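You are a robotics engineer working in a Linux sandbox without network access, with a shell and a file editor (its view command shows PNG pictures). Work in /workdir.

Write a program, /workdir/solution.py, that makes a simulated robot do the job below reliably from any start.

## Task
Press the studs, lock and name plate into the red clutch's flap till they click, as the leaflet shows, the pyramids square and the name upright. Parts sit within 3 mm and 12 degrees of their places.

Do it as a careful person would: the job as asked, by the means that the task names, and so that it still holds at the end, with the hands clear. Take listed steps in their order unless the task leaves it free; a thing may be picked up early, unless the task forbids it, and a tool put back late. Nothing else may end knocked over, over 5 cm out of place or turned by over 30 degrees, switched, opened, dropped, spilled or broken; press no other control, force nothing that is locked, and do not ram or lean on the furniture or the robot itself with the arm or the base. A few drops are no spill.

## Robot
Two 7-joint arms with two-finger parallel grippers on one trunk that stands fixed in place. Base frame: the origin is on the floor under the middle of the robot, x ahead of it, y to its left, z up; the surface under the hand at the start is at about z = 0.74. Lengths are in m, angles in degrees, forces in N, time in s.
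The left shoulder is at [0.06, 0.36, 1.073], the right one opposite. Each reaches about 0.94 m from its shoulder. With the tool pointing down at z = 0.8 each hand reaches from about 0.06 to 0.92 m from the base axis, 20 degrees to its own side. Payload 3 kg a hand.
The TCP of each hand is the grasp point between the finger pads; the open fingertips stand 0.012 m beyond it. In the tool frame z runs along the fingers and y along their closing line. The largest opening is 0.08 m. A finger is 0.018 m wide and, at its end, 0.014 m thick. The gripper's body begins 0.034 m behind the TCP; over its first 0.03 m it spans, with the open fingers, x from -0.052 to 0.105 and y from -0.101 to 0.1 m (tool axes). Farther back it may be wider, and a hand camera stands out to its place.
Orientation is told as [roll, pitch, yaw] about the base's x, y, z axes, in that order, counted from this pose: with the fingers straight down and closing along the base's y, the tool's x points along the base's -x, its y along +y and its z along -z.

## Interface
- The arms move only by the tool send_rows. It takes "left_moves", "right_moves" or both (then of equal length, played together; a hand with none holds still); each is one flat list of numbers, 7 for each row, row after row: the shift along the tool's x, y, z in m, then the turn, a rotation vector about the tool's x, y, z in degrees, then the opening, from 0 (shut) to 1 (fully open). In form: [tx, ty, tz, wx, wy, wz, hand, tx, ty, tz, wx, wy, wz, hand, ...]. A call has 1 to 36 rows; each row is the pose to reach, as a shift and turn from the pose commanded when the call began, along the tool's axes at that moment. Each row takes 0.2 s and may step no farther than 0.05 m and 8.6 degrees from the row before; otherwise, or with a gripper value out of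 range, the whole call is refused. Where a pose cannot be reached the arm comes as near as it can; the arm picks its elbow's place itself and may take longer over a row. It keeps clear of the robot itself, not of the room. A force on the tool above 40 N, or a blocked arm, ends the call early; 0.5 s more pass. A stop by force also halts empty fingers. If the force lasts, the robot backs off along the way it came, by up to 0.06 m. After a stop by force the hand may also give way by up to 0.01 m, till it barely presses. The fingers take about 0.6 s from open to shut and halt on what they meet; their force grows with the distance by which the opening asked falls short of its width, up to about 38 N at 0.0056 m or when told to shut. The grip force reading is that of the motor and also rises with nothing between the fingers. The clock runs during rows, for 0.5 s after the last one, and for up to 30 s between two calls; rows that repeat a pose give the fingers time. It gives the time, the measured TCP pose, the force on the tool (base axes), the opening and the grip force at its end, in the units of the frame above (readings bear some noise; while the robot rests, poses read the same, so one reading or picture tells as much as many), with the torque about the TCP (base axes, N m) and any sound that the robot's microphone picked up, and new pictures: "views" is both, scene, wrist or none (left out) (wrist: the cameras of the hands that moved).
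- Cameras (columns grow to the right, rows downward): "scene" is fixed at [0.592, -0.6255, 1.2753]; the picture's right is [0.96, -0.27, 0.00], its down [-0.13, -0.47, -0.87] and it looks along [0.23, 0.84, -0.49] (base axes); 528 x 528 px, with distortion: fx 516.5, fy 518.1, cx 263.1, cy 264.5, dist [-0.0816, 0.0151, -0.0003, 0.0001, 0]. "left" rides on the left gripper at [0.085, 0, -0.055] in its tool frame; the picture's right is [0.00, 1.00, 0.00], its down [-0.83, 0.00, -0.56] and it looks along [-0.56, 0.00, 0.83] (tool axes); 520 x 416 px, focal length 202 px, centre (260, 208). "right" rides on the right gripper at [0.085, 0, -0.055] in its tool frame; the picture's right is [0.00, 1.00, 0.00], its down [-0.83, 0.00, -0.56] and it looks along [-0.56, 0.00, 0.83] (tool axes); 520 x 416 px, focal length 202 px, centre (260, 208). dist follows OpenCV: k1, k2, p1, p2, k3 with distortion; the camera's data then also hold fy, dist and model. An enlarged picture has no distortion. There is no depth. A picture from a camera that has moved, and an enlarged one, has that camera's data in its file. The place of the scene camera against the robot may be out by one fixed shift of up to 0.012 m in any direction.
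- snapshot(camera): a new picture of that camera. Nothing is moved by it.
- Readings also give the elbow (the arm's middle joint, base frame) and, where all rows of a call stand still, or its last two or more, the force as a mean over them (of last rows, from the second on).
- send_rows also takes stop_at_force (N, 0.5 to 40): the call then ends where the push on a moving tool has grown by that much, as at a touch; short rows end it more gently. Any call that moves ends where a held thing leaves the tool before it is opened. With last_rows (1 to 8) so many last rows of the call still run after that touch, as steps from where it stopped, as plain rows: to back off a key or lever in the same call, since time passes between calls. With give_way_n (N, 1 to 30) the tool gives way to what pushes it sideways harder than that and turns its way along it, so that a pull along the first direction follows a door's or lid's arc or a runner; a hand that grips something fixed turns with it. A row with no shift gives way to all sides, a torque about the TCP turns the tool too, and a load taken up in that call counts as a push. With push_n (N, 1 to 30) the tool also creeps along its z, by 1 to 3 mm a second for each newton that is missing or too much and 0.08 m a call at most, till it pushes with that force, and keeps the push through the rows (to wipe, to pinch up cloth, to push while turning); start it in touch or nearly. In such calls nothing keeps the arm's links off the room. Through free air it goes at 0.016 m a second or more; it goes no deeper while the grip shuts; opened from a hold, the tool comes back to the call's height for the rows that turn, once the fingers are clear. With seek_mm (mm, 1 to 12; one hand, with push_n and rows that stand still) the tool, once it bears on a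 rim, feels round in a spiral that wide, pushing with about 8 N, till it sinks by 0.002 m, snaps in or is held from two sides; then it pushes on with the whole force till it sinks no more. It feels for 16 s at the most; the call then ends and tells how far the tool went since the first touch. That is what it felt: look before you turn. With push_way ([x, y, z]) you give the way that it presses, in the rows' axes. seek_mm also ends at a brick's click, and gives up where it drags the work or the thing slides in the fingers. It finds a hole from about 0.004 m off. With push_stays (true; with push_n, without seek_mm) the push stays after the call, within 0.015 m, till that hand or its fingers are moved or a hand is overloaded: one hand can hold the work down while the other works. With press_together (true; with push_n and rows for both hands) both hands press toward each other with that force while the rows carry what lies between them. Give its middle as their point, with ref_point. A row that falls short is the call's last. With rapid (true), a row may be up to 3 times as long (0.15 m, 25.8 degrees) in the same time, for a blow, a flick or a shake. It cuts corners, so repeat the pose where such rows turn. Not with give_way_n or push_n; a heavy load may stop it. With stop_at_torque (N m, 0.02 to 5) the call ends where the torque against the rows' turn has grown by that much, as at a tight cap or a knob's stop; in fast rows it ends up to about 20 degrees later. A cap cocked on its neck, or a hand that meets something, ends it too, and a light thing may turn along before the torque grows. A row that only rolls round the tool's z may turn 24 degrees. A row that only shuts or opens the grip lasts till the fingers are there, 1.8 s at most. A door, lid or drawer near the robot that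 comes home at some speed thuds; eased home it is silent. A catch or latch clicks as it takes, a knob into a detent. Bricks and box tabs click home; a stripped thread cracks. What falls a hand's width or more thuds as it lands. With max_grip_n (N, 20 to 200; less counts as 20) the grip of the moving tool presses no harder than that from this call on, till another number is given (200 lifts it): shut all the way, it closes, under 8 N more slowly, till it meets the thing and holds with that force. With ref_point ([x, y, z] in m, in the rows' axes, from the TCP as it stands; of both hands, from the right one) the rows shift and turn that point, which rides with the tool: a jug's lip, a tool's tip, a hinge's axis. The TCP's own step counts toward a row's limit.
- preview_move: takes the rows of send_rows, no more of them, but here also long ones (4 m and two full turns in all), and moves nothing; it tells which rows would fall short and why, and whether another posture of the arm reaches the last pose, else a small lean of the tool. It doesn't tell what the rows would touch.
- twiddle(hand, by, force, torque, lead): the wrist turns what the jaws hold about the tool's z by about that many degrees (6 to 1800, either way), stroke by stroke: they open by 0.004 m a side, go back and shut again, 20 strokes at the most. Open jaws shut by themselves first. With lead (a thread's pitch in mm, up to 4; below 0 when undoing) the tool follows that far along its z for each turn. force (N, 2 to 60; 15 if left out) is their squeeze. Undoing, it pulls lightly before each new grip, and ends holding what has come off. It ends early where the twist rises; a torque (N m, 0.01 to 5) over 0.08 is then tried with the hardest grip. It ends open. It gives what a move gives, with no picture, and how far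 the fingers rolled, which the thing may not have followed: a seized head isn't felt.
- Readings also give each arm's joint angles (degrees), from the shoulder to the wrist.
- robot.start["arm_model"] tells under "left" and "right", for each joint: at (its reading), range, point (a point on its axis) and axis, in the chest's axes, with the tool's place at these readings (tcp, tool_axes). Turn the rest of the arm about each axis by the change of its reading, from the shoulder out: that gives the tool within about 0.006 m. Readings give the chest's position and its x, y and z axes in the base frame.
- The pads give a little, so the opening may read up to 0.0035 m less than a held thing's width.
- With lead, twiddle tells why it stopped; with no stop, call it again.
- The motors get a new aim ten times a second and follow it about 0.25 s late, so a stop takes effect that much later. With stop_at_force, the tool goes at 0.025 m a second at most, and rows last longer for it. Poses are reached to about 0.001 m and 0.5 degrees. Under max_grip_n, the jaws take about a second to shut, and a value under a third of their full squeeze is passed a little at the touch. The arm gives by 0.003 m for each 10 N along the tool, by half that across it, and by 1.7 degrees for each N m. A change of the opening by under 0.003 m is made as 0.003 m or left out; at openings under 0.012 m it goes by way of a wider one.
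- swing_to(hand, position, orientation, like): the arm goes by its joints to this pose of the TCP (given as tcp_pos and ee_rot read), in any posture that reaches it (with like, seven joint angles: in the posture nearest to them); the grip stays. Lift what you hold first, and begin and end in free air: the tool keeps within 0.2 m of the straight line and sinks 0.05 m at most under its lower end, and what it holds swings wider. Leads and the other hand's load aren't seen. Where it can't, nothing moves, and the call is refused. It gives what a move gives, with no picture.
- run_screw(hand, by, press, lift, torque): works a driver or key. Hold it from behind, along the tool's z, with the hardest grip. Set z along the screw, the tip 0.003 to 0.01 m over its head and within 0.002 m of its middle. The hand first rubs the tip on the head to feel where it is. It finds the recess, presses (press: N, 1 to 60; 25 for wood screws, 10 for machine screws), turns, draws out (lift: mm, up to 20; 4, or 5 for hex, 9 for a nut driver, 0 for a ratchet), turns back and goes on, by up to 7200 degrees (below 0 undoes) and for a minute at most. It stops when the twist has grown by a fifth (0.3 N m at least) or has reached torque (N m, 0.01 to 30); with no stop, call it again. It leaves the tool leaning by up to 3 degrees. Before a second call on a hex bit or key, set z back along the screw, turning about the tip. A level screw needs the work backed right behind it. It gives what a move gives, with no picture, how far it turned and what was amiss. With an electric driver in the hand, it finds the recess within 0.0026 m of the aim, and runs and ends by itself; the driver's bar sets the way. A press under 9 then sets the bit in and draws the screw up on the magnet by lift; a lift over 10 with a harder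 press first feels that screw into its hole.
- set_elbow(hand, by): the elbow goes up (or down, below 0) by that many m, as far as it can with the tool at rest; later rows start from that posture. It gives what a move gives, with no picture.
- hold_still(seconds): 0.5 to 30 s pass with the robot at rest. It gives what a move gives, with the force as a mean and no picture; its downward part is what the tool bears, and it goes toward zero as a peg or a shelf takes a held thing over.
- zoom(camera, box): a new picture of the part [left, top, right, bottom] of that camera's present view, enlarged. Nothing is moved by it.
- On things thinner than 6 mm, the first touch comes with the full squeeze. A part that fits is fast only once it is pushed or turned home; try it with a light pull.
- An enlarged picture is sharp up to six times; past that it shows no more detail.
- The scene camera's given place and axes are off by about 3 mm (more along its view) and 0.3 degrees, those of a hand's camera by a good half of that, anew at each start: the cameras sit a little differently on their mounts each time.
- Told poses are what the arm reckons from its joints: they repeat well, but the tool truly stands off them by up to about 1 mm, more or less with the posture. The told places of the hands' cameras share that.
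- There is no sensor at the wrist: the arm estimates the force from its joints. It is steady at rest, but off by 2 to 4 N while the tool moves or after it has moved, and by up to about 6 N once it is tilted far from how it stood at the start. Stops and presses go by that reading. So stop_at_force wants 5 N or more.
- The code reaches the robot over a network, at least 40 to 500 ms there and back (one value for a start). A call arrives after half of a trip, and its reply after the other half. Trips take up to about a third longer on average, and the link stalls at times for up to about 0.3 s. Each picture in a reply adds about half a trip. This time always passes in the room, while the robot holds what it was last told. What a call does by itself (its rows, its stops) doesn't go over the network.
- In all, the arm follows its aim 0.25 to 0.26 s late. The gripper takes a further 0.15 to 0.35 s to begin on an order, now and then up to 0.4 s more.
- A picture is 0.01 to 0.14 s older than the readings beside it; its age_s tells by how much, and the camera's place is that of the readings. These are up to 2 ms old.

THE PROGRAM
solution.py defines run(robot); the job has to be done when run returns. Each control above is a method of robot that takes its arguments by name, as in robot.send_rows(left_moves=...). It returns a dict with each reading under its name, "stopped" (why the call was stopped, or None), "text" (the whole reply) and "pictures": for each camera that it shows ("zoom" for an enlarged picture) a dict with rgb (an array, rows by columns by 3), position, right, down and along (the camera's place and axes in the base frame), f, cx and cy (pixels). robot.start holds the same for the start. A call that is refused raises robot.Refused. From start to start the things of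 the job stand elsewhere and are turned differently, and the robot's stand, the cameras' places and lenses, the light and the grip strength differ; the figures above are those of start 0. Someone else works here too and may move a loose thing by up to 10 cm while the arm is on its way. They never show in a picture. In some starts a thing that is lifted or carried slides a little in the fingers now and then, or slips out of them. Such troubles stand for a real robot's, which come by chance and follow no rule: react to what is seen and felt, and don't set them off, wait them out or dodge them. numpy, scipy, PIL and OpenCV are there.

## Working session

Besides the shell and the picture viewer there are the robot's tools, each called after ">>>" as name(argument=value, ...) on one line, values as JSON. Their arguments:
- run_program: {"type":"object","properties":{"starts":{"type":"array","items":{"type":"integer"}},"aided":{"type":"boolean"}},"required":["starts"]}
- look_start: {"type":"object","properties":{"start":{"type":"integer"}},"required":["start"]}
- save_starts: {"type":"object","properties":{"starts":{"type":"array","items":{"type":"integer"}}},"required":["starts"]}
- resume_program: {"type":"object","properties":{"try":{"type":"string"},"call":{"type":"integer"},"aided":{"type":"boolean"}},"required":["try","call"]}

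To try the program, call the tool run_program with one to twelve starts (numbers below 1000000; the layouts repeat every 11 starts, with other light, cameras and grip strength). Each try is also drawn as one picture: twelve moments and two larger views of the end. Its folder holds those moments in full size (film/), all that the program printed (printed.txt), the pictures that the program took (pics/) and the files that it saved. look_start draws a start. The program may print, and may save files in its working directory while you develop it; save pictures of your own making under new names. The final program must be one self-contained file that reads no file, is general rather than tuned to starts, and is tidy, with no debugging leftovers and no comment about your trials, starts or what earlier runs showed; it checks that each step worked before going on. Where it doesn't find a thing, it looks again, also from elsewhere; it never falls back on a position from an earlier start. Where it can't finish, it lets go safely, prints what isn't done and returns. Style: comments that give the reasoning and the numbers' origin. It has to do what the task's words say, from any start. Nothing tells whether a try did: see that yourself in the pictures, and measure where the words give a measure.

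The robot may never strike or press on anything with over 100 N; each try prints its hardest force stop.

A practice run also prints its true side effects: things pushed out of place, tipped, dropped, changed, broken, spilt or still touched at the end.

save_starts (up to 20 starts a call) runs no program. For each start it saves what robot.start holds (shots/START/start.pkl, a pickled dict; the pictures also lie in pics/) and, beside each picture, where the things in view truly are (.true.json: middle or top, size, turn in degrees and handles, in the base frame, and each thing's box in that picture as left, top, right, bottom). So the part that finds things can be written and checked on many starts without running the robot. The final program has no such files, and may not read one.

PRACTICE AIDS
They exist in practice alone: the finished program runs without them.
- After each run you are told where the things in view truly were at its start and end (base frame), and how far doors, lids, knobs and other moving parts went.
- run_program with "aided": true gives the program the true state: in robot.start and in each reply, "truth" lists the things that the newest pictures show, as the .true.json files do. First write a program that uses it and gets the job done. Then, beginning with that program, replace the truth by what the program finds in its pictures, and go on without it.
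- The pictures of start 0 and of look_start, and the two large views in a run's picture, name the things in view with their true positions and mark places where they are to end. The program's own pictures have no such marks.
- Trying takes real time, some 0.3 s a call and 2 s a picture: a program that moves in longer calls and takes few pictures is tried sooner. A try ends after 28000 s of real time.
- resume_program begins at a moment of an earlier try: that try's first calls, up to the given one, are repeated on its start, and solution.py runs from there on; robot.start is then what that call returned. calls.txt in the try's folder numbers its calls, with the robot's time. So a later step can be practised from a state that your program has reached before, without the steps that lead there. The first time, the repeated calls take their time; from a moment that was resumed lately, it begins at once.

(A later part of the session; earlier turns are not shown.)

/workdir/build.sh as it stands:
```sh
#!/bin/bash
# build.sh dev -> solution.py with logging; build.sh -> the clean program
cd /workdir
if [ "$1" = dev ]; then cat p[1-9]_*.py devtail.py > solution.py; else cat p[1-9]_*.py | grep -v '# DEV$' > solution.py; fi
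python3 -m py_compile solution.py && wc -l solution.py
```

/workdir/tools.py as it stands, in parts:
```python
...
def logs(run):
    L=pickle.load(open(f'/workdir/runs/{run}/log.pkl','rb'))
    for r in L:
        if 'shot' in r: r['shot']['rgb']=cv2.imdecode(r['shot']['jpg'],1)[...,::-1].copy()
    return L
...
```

```bash
cd /workdir && cat p5_job.py devtail.py tools.py
```

```text
# ---------------------------------------------------------------------------------- the job

CRUISE = 46 * MM    # TCP over the flap at which a carried pin clears the lock by 7 mm
HOVER = 28 * MM     # from this far over its goal a hand sees it past the fingers
PROUD = 1.2 * MM    # a part stands this high in the flap's holes till it is pressed
RAILS = (0.016, 0.235)  # the middle of the rails at either end, from the holes' middle


class Job:
    def __init__(self, robot):
        self.hands = [Hand(robot, "left"), Hand(robot, "right")]
        self.flap, self.parts = None, []
        self.places = [Place(kind, level([x, y, 0])) for kind in STEPS for x, y in kind.places]

    # -- getting about

    def park(self, hand):
        """Back from the board and out to the hand's own side, clear of the other arm's work."""
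        y = hand.side * max(0.34, hand.side * self.flap.p[1] + 0.38)
        spot = Pose(np.array([self.flap.p[0] - 0.24, y, self.flap.p[2] + 0.14]), lean(0, TILTS[0]))
        if np.linalg.norm(hand.aim.p - spot.p) > 0.02:
            hand.travel(spot, self.flap.p[2] + CRUISE)

    def bring(self, hand, pose):
        for other in self.hands:
            if other is not hand:
                self.park(other)
        hand.travel(pose, self.flap.p[2] + CRUISE)

    def view(self, point):
        """A picture from 0.15 m straight over a point, past the open fingers of the nearer hand."""
        hand = min(self.hands, key=lambda hand: apart(hand.shoulder, point))
        heading = wrap(self.flap.yaw, 180)
        spot = point - 0.055 * toward(heading) + 0.062 * UP
        spot[2] = max(spot[2], self.flap.p[2] + CRUISE)
        hand.gap = FULL
        self.bring(hand, Pose(spot, lean(heading, DOWN_VIEW)))
        return hand.look(point, 0.235)

    # -- finding things

    def survey(self):
        """Turn the hands round, each camera by the outer side, and find the clutch from high up."""
        for x, y in ((0.66, 0.25), (0.5, 0.2), (0.6, 0.45)):
            found = []
            for hand in self.hands:
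                spot = Pose(np.array([x, hand.side * y, TABLE + 0.26]), lean(0, DOWN_VIEW))
                if hand.aim.R[0, 0] < 0:
                    hand.glide(Pose((hand.aim.p + spot.p) / 2, lean(90 * hand.side, 0)), spot)
                    hand.calibrate()
                else:
                    hand.glide(spot)
                found.append(find_clutch(hand.look(), TABLE + FLAP_OVER_TABLE))
            if any(found):
                self.flap = max(filter(None, found), key=lambda clutch: clutch[0])[1]
                return
        raise Trouble("the clutch is not to be seen")

    def find_flap(self):
        """A picture of the whole flap, whose pose is set from it."""
        for back in (0, 0.02, -0.02):
            picture = self.view(self.flap([back, 0, 0]))
            clutch = find_clutch(picture, self.flap.p[2])
            if clutch:
                flap, holes = fit_flap(picture, clutch[1], 0.02)
                note("flap", picture, flap=flap, holes=len(holes))  # DEV
                if len(holes) >= 5:
                    self.flap = flap
                    return picture
                self.flap = clutch[1]
        raise Trouble("the flap's holes are not to be seen")

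    def touch_flap(self):
        """Pictures give the flap's height to 2 mm and each arm errs by up to 1 mm: too much for
        a 5 mm shoulder. So each hand touches the flap, between the rows of holes."""
        heights = {}
        for hand in self.hands:
            R = lean(wrap(self.flap.yaw, 180), TILTS[0])
            spot = Pose(self.flap.p + R @ [0, -hand.side * 0.07, 0] - 0.015 * toward(bearing(R[:, 0])) - R @ TOE, R)
            hand.gap = 0.02
            self.bring(hand, spot.moved(8 * MM * UP))
            if not hand.feel(spot.moved(-12 * MM * UP), TOUCH):
                raise Trouble("the flap is not where it was seen")
            heights[hand] = hand.tool(TOE)[2]
            hand.glide(spot.moved(12 * MM * UP))
        note("heights", seen=self.flap.p[2] * 1000, felt=np.array(list(heights.values())) * 1000)  # DEV
        self.flap.p[2] = np.mean(list(heights.values()))
        for hand, height in heights.items():
            hand.correct((self.flap.p[2] - height) * UP)

    def find_loose_parts(self):
        for shift in (0, 0.05, -0.03):
            for end in (1, -1):
                picture = self.view(self.flap([RAILS[0], end * (RAILS[1] + shift), -FLAP_OVER_RAIL]))
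                for part in find_parts(picture, self.flap.p[2] - FLAP_OVER_RAIL):
                    if all(apart(part.pose.p, known.pose.p) > 10 * MM for known in self.parts):
                        self.parts.append(part)
                note("rails", picture, count=len(self.parts))  # DEV
            if all(sum(part.kind is kind for part in self.parts) >= len(kind.places) for kind in STEPS):
                return

    def follow_flap(self, picture, place):
        """The clutch lies loose between its blocks, so every press may shift it a little. What
        counts is the line of sight to the place, at the height that was felt."""
        flap, holes = fit_flap(picture, self.flap, 10 * MM)
        seen = flap(place.on_flap.p)
        self.flap = flap.moved(picture.on_level(picture.project(seen), self.flap.p[2]) - seen)
        for place in self.places:
            if place.part:
                rise = 0 if place.part.home else PROUD
                place.part.pose = self.flap * place.on_flap.moved(rise * UP)
        return flap, holes

    # -- one carry

    def take(self, part, leg):
        """Grip a part where it stands and draw it out. Returns its origin in the tool's frame."""
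        hand, kind = leg.hand, part.kind
        stand = next((place for place in self.places if place.part is part), None)
        hand.gap = 2 * kind.half[1] + WIDE
        self.bring(hand, grip_pose(kind, part.pose.p + HOVER * UP, part.pose.yaw + leg.take, leg.tilt))
        picture = hand.look(part.pose.p, 0.1)
        seen = fit_standing(picture, kind, part.pose)
        note("take", picture, kind=kind, part=seen, was=part.pose, filled=picture.filled(kind, seen))  # DEV
        if picture.filled(kind, seen) < 0.3:
            raise Trouble(f"the {kind.name} is not where it was")
        part.pose = seen
        if stand:
            hand.grip(2 * kind.half[1] + NARROW + MM)
        if hand.feel(grip_pose(kind, seen.p, seen.yaw + leg.take, leg.tilt), 2 * TOUCH, 4 * MM):
            raise Trouble(f"the fingers met something on the way to the {kind.name}")
        hand.grip(0)
        if abs(hand.opening - 2 * kind.half[1] + 1.3 * MM) > 2 * MM:
            raise Trouble(f"the fingers did not close on the {kind.name}")
        if stand:
            stand.part = None
        held = hand.tool.inverse()(seen.p) * [1, 0, 1]
        note("gripped", hand.look(hand.tool.p, 0.1), kind=kind, part=seen, held=held)  # DEV
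        hand.aim = Pose(hand.tool.p, hand.aim.R)
        hand.glide(hand.aim.moved(12 * MM * UP), pace=6 * MM)
        return held

    def give(self, part, leg, held):
        """Set the held part's pins into the holes of its place."""
        hand, kind = leg.hand, part.kind

        def tool_at(goal, rise):
            R = lean(goal.yaw + leg.give, leg.tilt)
            return Pose(goal.p + rise * UP - R @ held, R)

        goal = self.flap * leg.place.on_flap
        self.bring(hand, tool_at(goal, HOVER + 2 * MM).moved(-(kind.half[0] - 6 * MM) * toward(goal.yaw + leg.give)))
        picture = hand.look(hand.tool(held) + 0.01 * hand.tool.R[:, 0], 0.12)
        flap, holes = self.follow_flap(picture, leg.place)
        goal = self.flap * leg.place.on_flap
        note("give", picture, kind=kind, part=Pose(hand.tool(held), goal.R), flap=self.flap, z=flap.p[2] * 1000, holes=len(holes), held=held)  # DEV
        hand.glide(tool_at(goal, PIN + 3 * MM), pace=10 * MM)
        near = hand.tool(held) - goal.p  # DEV
        hand.feel(tool_at(goal, -3 * MM), TOUCH)
        height = hand.tool(held)[2] - goal.p[2]
        note("touch", near=near * 1000, at=(hand.tool(held) - goal.p) * 1000, stopped=bool(hand.stopped))  # DEV
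        if height > (PIN + PROUD) / 2:
            way = hand.aim.R.T @ -UP
            hand.send([hand.aim] * 5, push_n=9, push_way=[float(v) for v in way], seek_mm=4)
            hand.aim = hand.tool
            height = hand.tool(held)[2] - goal.p[2]
            note("seek", at=(hand.tool(held) - goal.p) * 1000, text=True)  # DEV
            if height > (PIN + PROUD) / 2:
                raise Trouble(f"the {kind.name} did not find its hole")
        leg.place.part, part.pose = part, goal.moved(PROUD * UP)

    def press(self, part, hand):
        """The stretched arm is stiffer along itself than upward, so a press straight down would
        also shove the clutch away: aim a little toward the shoulder."""
        way = -UP - 0.05 * toward(bearing(hand.tool.p - hand.shoulder))
        before = hand.tool.p  # DEV
        hand.feel(hand.aim.moved(30 * MM * way), part.kind.press, 2.5 * MM)
        note("press", moved=(hand.tool.p - before) * 1000, click=hand.clicked, force=True)  # DEV
        part.home = hand.clicked

    def let_go(self, part, hand):
        """Open by little, as the neighbours are close, and rise with no load on the part."""
        hand.aim = hand.tool
        hand.grip(2 * part.kind.half[1] + NARROW)
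        hand.glide(hand.aim.moved(12 * MM * UP), pace=6 * MM)

    def fit(self, kind):
        part, legs = Planner(self.hands, self.flap, self.parts, self.places).next_route(kind)
        for leg in legs:
            note("LEG", kind=kind, hand=leg.hand.name, tilt=leg.tilt, take=leg.take, give=leg.give, to=leg.place.on_flap.p[:2] * 1000)  # DEV
            self.give(part, leg, self.take(part, leg))
            if leg is legs[-1]:
                self.press(part, leg.hand)
            self.let_go(part, leg.hand)
        if not part.home:
            raise Trouble(f"the {kind.name} did not click")


def run(robot):
    robot = watched(robot)  # DEV
    job = Job(robot)
    try:
        job.survey()
        job.find_flap()
        job.touch_flap()
        job.find_loose_parts()
        for kind in STEPS:
            for _ in kind.places:
                job.fit(kind)
        note("end", job.view(job.flap.p))  # DEV
        for hand in job.hands:
            job.park(hand)
    except (Trouble, robot.Refused) as trouble:
        print("Not finished:", trouble)
        for hand in job.hands:  # DEV
            note("trouble", hand.look(), text=True)  # DEV
    robot.save()  # DEV


# ---- development logging
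import pickle
np.set_printoptions(precision=1, suppress=True, linewidth=220)
LOG, WATCH, TEXT = [], [], []


def say(*a):
    TEXT.append(" ".join(str(x) for x in a))
    open("log.txt", "a").write(TEXT[-1] + "\n")


class watched:
    def __init__(s, robot):
        s.robot, s.start, s.Refused, s.truth, s.calls, s.last, s.shot = robot, robot.start, robot.Refused, [], 0, robot.start, None
        WATCH[:] = [s]

    def __getattr__(s, name):
        def call(**kw):
            r = getattr(s.robot, name)(**kw)
            s.calls += 1
            if r.get("pictures"):
                s.truth = r.get("truth", [])
                s.shot = list(r["pictures"].values())[0]
            if "time" in r and name not in ("zoom", "snapshot"):
                s.last = r
                extra = [l for l in r["text"].split("\n") if not l.startswith(("left_", "right_", "time", "chest", "left joints", "right joints", "stops so far"))
                         and "changed by as much as was asked" not in l and l != "heard: snap"]
                if extra:
                    say(f"   [{s.calls}] {r['time']}", extra)
            return r
        return call

    def save(s):
        pickle.dump(LOG, open("log.pkl", "wb"))


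def note(tag, picture=None, **kw):
    w = WATCH[0]
    out, rec = [], dict(tag=tag, call=w.calls, time=w.last["time"])
    for k, v in kw.items():
        if k == "text":
            continue
        if k == "force":
            out.append(f"F={w.last['left_contact_force']},{w.last['right_contact_force']}")
            continue
        if isinstance(v, Kind):
            v = v.name
        if isinstance(v, Pose):
            rec[k] = (v.p, v.R)
            out.append(f"{k}={v.p * 1000}/{wrap(v.yaw):.1f}")
            continue
        rec[k] = v
        out.append(f"{k}={v * 1000 if k == 'held' else round(v, 2) if isinstance(v, float) else v}")
    if picture is not None:
        shot = {k: v for k, v in w.shot.items() if k != "rgb"}
        shot["jpg"] = cv2.imencode(".jpg", w.shot["rgb"][..., ::-1], [cv2.IMWRITE_JPEG_QUALITY, 97, cv2.IMWRITE_JPEG_SAMPLING_FACTOR, cv2.IMWRITE_JPEG_SAMPLING_FACTOR_444])[1]
        mount = picture.tool.inverse() * picture.camera
        rec.update(shot=shot, tool=(picture.tool.p, picture.tool.R), mount=(mount.p, mount.R), opening=picture.opening, truth=w.truth)
        if "part" in kw and w.truth:
            T = [t for t in w.truth if t["name"] == kw["kind"].name]
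            if T:
                t = min(T, key=lambda t: np.linalg.norm(np.array(t["centre"]) - kw["part"].p))
                base = np.array([*t["centre"][:2], t["foot_top_z"][0] + PIN])
                out.append(f"TRUE-part={(base - kw['part'].p) * 1000} yaw {t['yaw']} tilt {t['tilt']}")
        if "flap" in kw and w.truth:
            for t in w.truth:
                if t["name"] == "box clutch":
                    out.append(f"TRUE-flap={(np.array([t['centre'][0] + .009, t['centre'][1], t['foot_top_z'][1]]) - kw['flap'].p) * 1000} yaw {t['yaw']}")
    LOG.append(rec)
    say(f"[{w.calls}] {w.last['time']} {tag}", *out)
import json, numpy as np, cv2
from PIL import Image
def load(path):
    c=json.load(open(path.replace('.png','.json')))
    c={k:(np.array(v) if isinstance(v,list) else v) for k,v in c.items()}
    c['rgb']=np.array(Image.open(path).convert('RGB')); return c
def onplane(c,uv,z):
    uv=np.asarray(uv,float)
    d=c['along']+((uv[...,:1]-c['cx'])*c['right']+(uv[...,1:]-c['cy'])*c['down'])/c['f']
    return c['position']+d*((z-c['position'][2])/d[...,2:])
import pickle
def data(s): return pickle.load(open(f'/workdir/runs/009_start{s}/data.pkl','rb'))
def mont(ims,cols,out,scale=1):
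    ims=[cv2.resize(i,None,fx=scale,fy=scale,interpolation=cv2.INTER_AREA) if scale!=1 else i for i in ims]
    ims=[np.dstack([i]*3) if i.ndim==2 else i for i in ims]
    h=max(i.shape[0] for i in ims); w=max(i.shape[1] for i in ims); rows=-(-len(ims)//cols)
    M=np.zeros((h*rows,w*cols,3),np.uint8)
    for k,i in enumerate(ims): M[k//cols*h:k//cols*h+i.shape[0],k%cols*w:k%cols*w+i.shape[1]]=i
    Image.fromarray(M).save(out)
def logs(run):
    L=pickle.load(open(f'/workdir/runs/{run}/log.pkl','rb'))
    for r in L:
        if 'shot' in r: r['shot']['rgb']=cv2.imdecode(r['shot']['jpg'],1)[...,::-1].copy()
    return L
def label(im,t):
    im=im.copy(); cv2.putText(im,t,(4,24),0,0.8,(0,0,0),4); cv2.putText(im,t,(4,24),0,0.8,(255,255,0),2); return im
```

```bash
cd /workdir && ./build.sh && cat exp8.py exp7.py && python3 -c "
from tools import *
for run in ['017_start2','018_start6','019_start4','020_start9']:
    L=[r for r in logs(run) if r['tag']=='lying']
    print(run,len(L))
    for r in L:
        if r['k']==0: print('  ',r['kind'],np.round(r['centre'],4),r['tilt'],r['yaw'], r['shot']['rgb'].shape)
"; cat shots/0/pics/000_scene.true.json | head -c 2500
```

```text
825 solution.py


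def run(robot):
    import glob
    robot.start['pictures'] = {n: robot.snapshot(camera=n)['pictures'][n] for n in ('left', 'right')}
    robot = watched(robot); job = Job(robot)
    best = None
    for d in glob.glob('/workdir/runs/014_start*'):
        last = float(open(d + '/calls.txt').read().split('\n')[-2].split()[1])
        if best is None or abs(last - robot.start['time']) < best[0]: best = (abs(last - robot.start['time']), d)
    L = pickle.load(open(best[1] + '/log.pkl', 'rb'))
    job.flap = Pose(*[r for r in L if r['tag'] == 'flap'][0]['flap']); job.flap.p[2] = 0.7908
    T = {}
    for r in L:
        if r['tag'] == 'view':
            for t in r['truth']:
                if t['name'] in [k.name for k in STEPS]: T[tuple(t['centre'])] = t
    for hand in job.hands:
        hand.grip(FULL); hand.calibrate()
    for t in sorted(T.values(), key=lambda t: t['centre'][1]):
        p = np.array(t['centre']); hand = min(job.hands, key=lambda h: apart(h.shoulder, p))
        for k, (dx, dy) in enumerate([(0.0, 0), (0.01, 0.115), (-0.115, 0), (0.01, -0.115)]):
            s = (0.93 - p[2]) / 0.17
            spot = np.array([p[0] - 0.04 + dx * s, p[1] + dy * s, 0.837])
            pose = Pose(spot, lean(0, 34))
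            while not hand.reaches(pose) and pose.p[0] > 0.5: pose = pose.moved([-0.01, 0, 0])
            job.bring(hand, pose)
            note("lying", hand.look(p, 0.075), kind=t['name'], centre=p, tilt=t['tilt'], yaw=t['yaw'], k=k, flap=job.flap)
    robot.save()


def run(robot):
    robot = watched(robot); job = Job(robot)
    job.survey(); job.find_flap(); job.touch_flap(); job.find_loose_parts()
    rng = np.random.default_rng(int(abs(job.flap.p[0])*1e7) % 1000)
    for part in sorted(job.parts, key=lambda p: apart(p.pose.p, job.flap.p)):
        hand = job.hands[0 if part.pose.p[1] > job.flap.p[1] else 1]
        try:
            job.take(part, Leg(hand, 20, 0, 0, None, 0))
            hand.glide(Pose(np.r_[hand.aim.p[:2], job.flap.p[2] + CRUISE], hand.aim.R))
            goal = job.flap([rng.uniform(-.03, .01), hand.side * rng.uniform(0, .06), CRUISE])
            f = rng.choice([0.02, 0.1, 0.3, 0.6, 1.0])
            hand.glide(Pose(hand.aim.p + f * (goal - hand.aim.p), hand.aim.R))
            at = hand.tool.p
            hand.grip(hand.opening + 0.012)
            pic = hand.look()
            note("drop", pic, kind=part.kind, at=at * 1000)
        except Trouble as t:
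            say(t); hand.aim = hand.tool; hand.grip(0.07); hand.glide(hand.aim.moved(0.05 * UP))
    for y in (0.3, 0.17, 0, -0.17, -0.3):
        for x in (-0.03, 0.03):
            note("view", job.view(job.flap([x, y, -0.03 if y else 0])))
    for hand in job.hands:
        job.park(hand)
    robot.save()
017_start2 52
   dome stud [ 1.23  -0.338  0.748] 90 124.0 (416, 520, 3)
   dome stud [ 0.772 -0.157  0.773] 162 83.0 (416, 520, 3)
   turn lock [ 0.828 -0.128  0.763] 0 -90.0 (416, 520, 3)
   dome stud [ 0.769 -0.064  0.799] 0 -90.0 (416, 520, 3)
   dome stud [ 0.763 -0.025  0.795] 0 -92.0 (416, 520, 3)
   name plate [ 0.813 -0.02   0.798] 90 -80.0 (416, 520, 3)
   pyramid stud [0.764 0.033 0.797] 43 -95.0 (416, 520, 3)
   cone stud [0.786 0.036 0.797] 124 112.0 (416, 520, 3)
   cone stud [0.797 0.092 0.797] 90 144.0 (416, 520, 3)
   pyramid stud [0.779 0.095 0.798] 137 103.0 (416, 520, 3)
   cone stud [0.818 0.116 0.8  ] 0 -90.0 (416, 520, 3)
   pyramid stud [0.768 0.21  0.773] 0 -90.0 (416, 520, 3)
   pyramid stud [0.77  0.251 0.773] 0 -90.0 (416, 520, 3)
018_start6 52
   dome stud [ 0.771 -0.182  0.767] 0 -37.0 (416, 520, 3)
   dome stud [ 0.771 -0.136  0.767] 0 -90.0 (416, 520, 3)
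   dome stud [ 0.751 -0.097  0.76 ] 90 80.0 (416, 520, 3)
   turn lock [ 0.85  -0.064  0.775] 0 -90.0 (416, 520, 3)
   dome stud [0.773 0.011 0.76 ] 90 19.0 (416, 520, 3)
   name plate [0.783 0.102 0.796] 0 -90.0 (416, 520, 3)
   pyramid stud [0.795 0.174 0.797] 43 -79.0 (416, 520, 3)
   pyramid stud [0.791 0.189 0.797] 43 -94.0 (416, 520, 3)
   pyramid stud [0.765 0.233 0.759] 43 -85.0 (416, 520, 3)
   cone stud [0.791 0.24  0.759] 90 91.0 (416, 520, 3)
   cone stud [0.822 0.26  0.762] 0 -90.0 (416, 520, 3)
   pyramid stud [0.771 0.265 0.759] 44 -90.0 (416, 520, 3)
   cone stud [0.83  0.297 0.759] 124 71.0 (416, 520, 3)
019_start4 52
   name plate [ 0.85  -0.298  0.769] 0 -90.0 (416, 520, 3)
   dome stud [ 0.809 -0.216  0.761] 180 -91.0 (416, 520, 3)
   dome stud [ 0.772 -0.191  0.773] 0 -90.0 (416, 520, 3)
   turn lock [ 0.798 -0.158  0.763] 180 90.0 (416, 520, 3)
   dome stud [ 0.781 -0.083  0.799] 0 -90.0 (416, 520, 3)
   dome stud [ 0.792 -0.041  0.799] 0 -90.0 (416, 520, 3)
   cone stud [ 0.792 -0.009  0.797] 124 -16.0 (416, 520, 3)
   pyramid stud [0.776 0.06  0.799] 0 -90.0 (416, 520, 3)
   pyramid stud [0.839 0.137 0.759] 136 -90.0 (416, 520, 3)
   cone stud [0.789 0.15  0.759] 124 101.0 (416, 520, 3)
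   pyramid stud [0.769 0.195 0.773] 0 -90.0 (416, 520, 3)
   cone stud [0.803 0.222 0.759] 124 -74.0 (416, 520, 3)
   pyramid stud [0.772 0.226 0.773] 0 -90.0 (416, 520, 3)
020_start9 52
   dome stud [ 0.771 -0.254  0.773] 0 -90.0 (416, 520, 3)
   dome stud [ 0.771 -0.231  0.773] 0 -90.0 (416, 520, 3)
   name plate [ 0.825 -0.181  0.757] 0 -90.0 (416, 520, 3)
   dome stud [ 0.769 -0.091  0.761] 161 33.0 (416, 520, 3)
   dome stud [ 0.754 -0.088  0.761] 136 -118.0 (416, 520, 3)
   turn lock [ 0.789 -0.003  0.801] 27 -90.0 (416, 520, 3)
   pyramid stud [0.788 0.068 0.798] 137 90.0 (416, 520, 3)
   pyramid stud [0.788 0.171 0.761] 0 -91.0 (416, 520, 3)
   cone stud [0.825 0.18  0.759] 124 68.0 (416, 520, 3)
   cone stud [0.87  0.206 0.759] 124 -93.0 (416, 520, 3)
   pyramid stud [0.774 0.215 0.773] 0 -90.0 (416, 520, 3)
   cone stud [0.836 0.216 0.762] 0 -90.0 (416, 520, 3)
   pyramid stud [0.774 0.261 0.773] 0 -90.0 (416, 520, 3)
{"time_s": 0.0, "things": [{"name": "pyramid stud", "centre": [0.771, 0.426, 0.767], "size": [0.014, 0.014, 0.017], "yaw": -90.0, "tilt": 0, "foot_top_z": [0.758, 0.775], "box": [211, 231, 219, 236]}, {"name": "pyramid stud", "centre": [0.771, 0.38, 0.767], "size": [0.014, 0.014, 0.017], "yaw": -90.0, "tilt": 0, "foot_top_z": [0.758, 0.775], "box": [216, 239, 223, 246]}, {"name": "pyramid stud", "centre": [0.771, 0.334, 0.767], "size": [0.014, 0.014, 0.017], "yaw": -90.0, "tilt": 0, "foot_top_z": [0.758, 0.775], "box": [220, 248, 228, 255]}, {"name": "pyramid stud", "centre": [0.771, 0.288, 0.767], "size": [0.014, 0.014, 0.017], "yaw": -90.0, "tilt": 0, "foot_top_z": [0.758, 0.775], "box": [224, 259, 233, 265]}, {"name": "dome stud", "centre": [0.771, -0.044, 0.767], "size": [0.015, 0.015, 0.017], "yaw": -90.0, "tilt": 0, "foot_top_z": [0.758, 0.775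], "box": [270, 359, 280, 370]}, {"name": "dome stud", "centre": [0.771, -0.09, 0.767], "size": [0.015, 0.015, 0.017], "yaw": -90.0, "tilt": 0, "foot_top_z": [0.758, 0.775], "box": [279, 379, 289, 390]}, {"name": "dome stud", "centre": [0.771, -0.136, 0.767], "size": [0.015, 0.015, 0.017], "yaw": -90.0, "tilt": 0, "foot_top_z": [0.758, 0.775], "box": [289, 401, 300, 413]}, {"name": "dome stud", "centre": [0.771, -0.182, 0.767], "size": [0.015, 0.015, 0.017], "yaw": -90.0, "tilt": 0, "foot_top_z": [0.758, 0.775], "box": [300, 425, 312, 439]}, {"name": "cone stud", "centre": [0.851, 0.393, 0.768], "size": [0.014, 0.014, 0.019], "yaw": -90.0, "tilt": 0, "foot_top_z": [0.758, 0.777], "box": [250, 231, 256, 238]}, {"name": "cone stud", "centre": [0.851, 0.347, 0.768], "size": [0.014, 0.014, 0.019], "yaw": -90.0, "tilt": 0, "foot_top_z": [0.758, 0.777], "box": [255, 240, 261, 248]}, {"name": "cone stud", "centre": [0.851, 0.301, 0.768], "size": [0.014, 0.014, 0.019], "yaw": -90.0, "tilt": 0, "foot_top_z": [0.758, 0.777], "box": [261, 249, 267, 257]}, {"name": "turn lock", "centre": [0.851, -0.067, 0.77], "size": [0.042, 0.024, 0.023], "yaw": -90.0, "tilt": 0, "foot_top_z": [0.758, 0.781], "box": [319, 353, 342, 376]}, {"name": "name plate", "centre": [0.851, -0.153, 0.764], "size": [0.052, 0.016, 0.011], "yaw": -90.0, "tilt": 0, "foot_top_z": [0.758, 0.769], "box": [341, 390, 367, 420]}, {"name": "box clutch", "centre": [0.786, 0.122, 0.771], "size": [0.2, 0.12, 0.039], "yaw": -90.0, "tilt": 0, "foot_top_z": [0.752, 0.79], "box": [213, 263, 308, 347]}, {"name": "clutch board", "centre": [0.826, 0.122, 0.752], "size": 
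```

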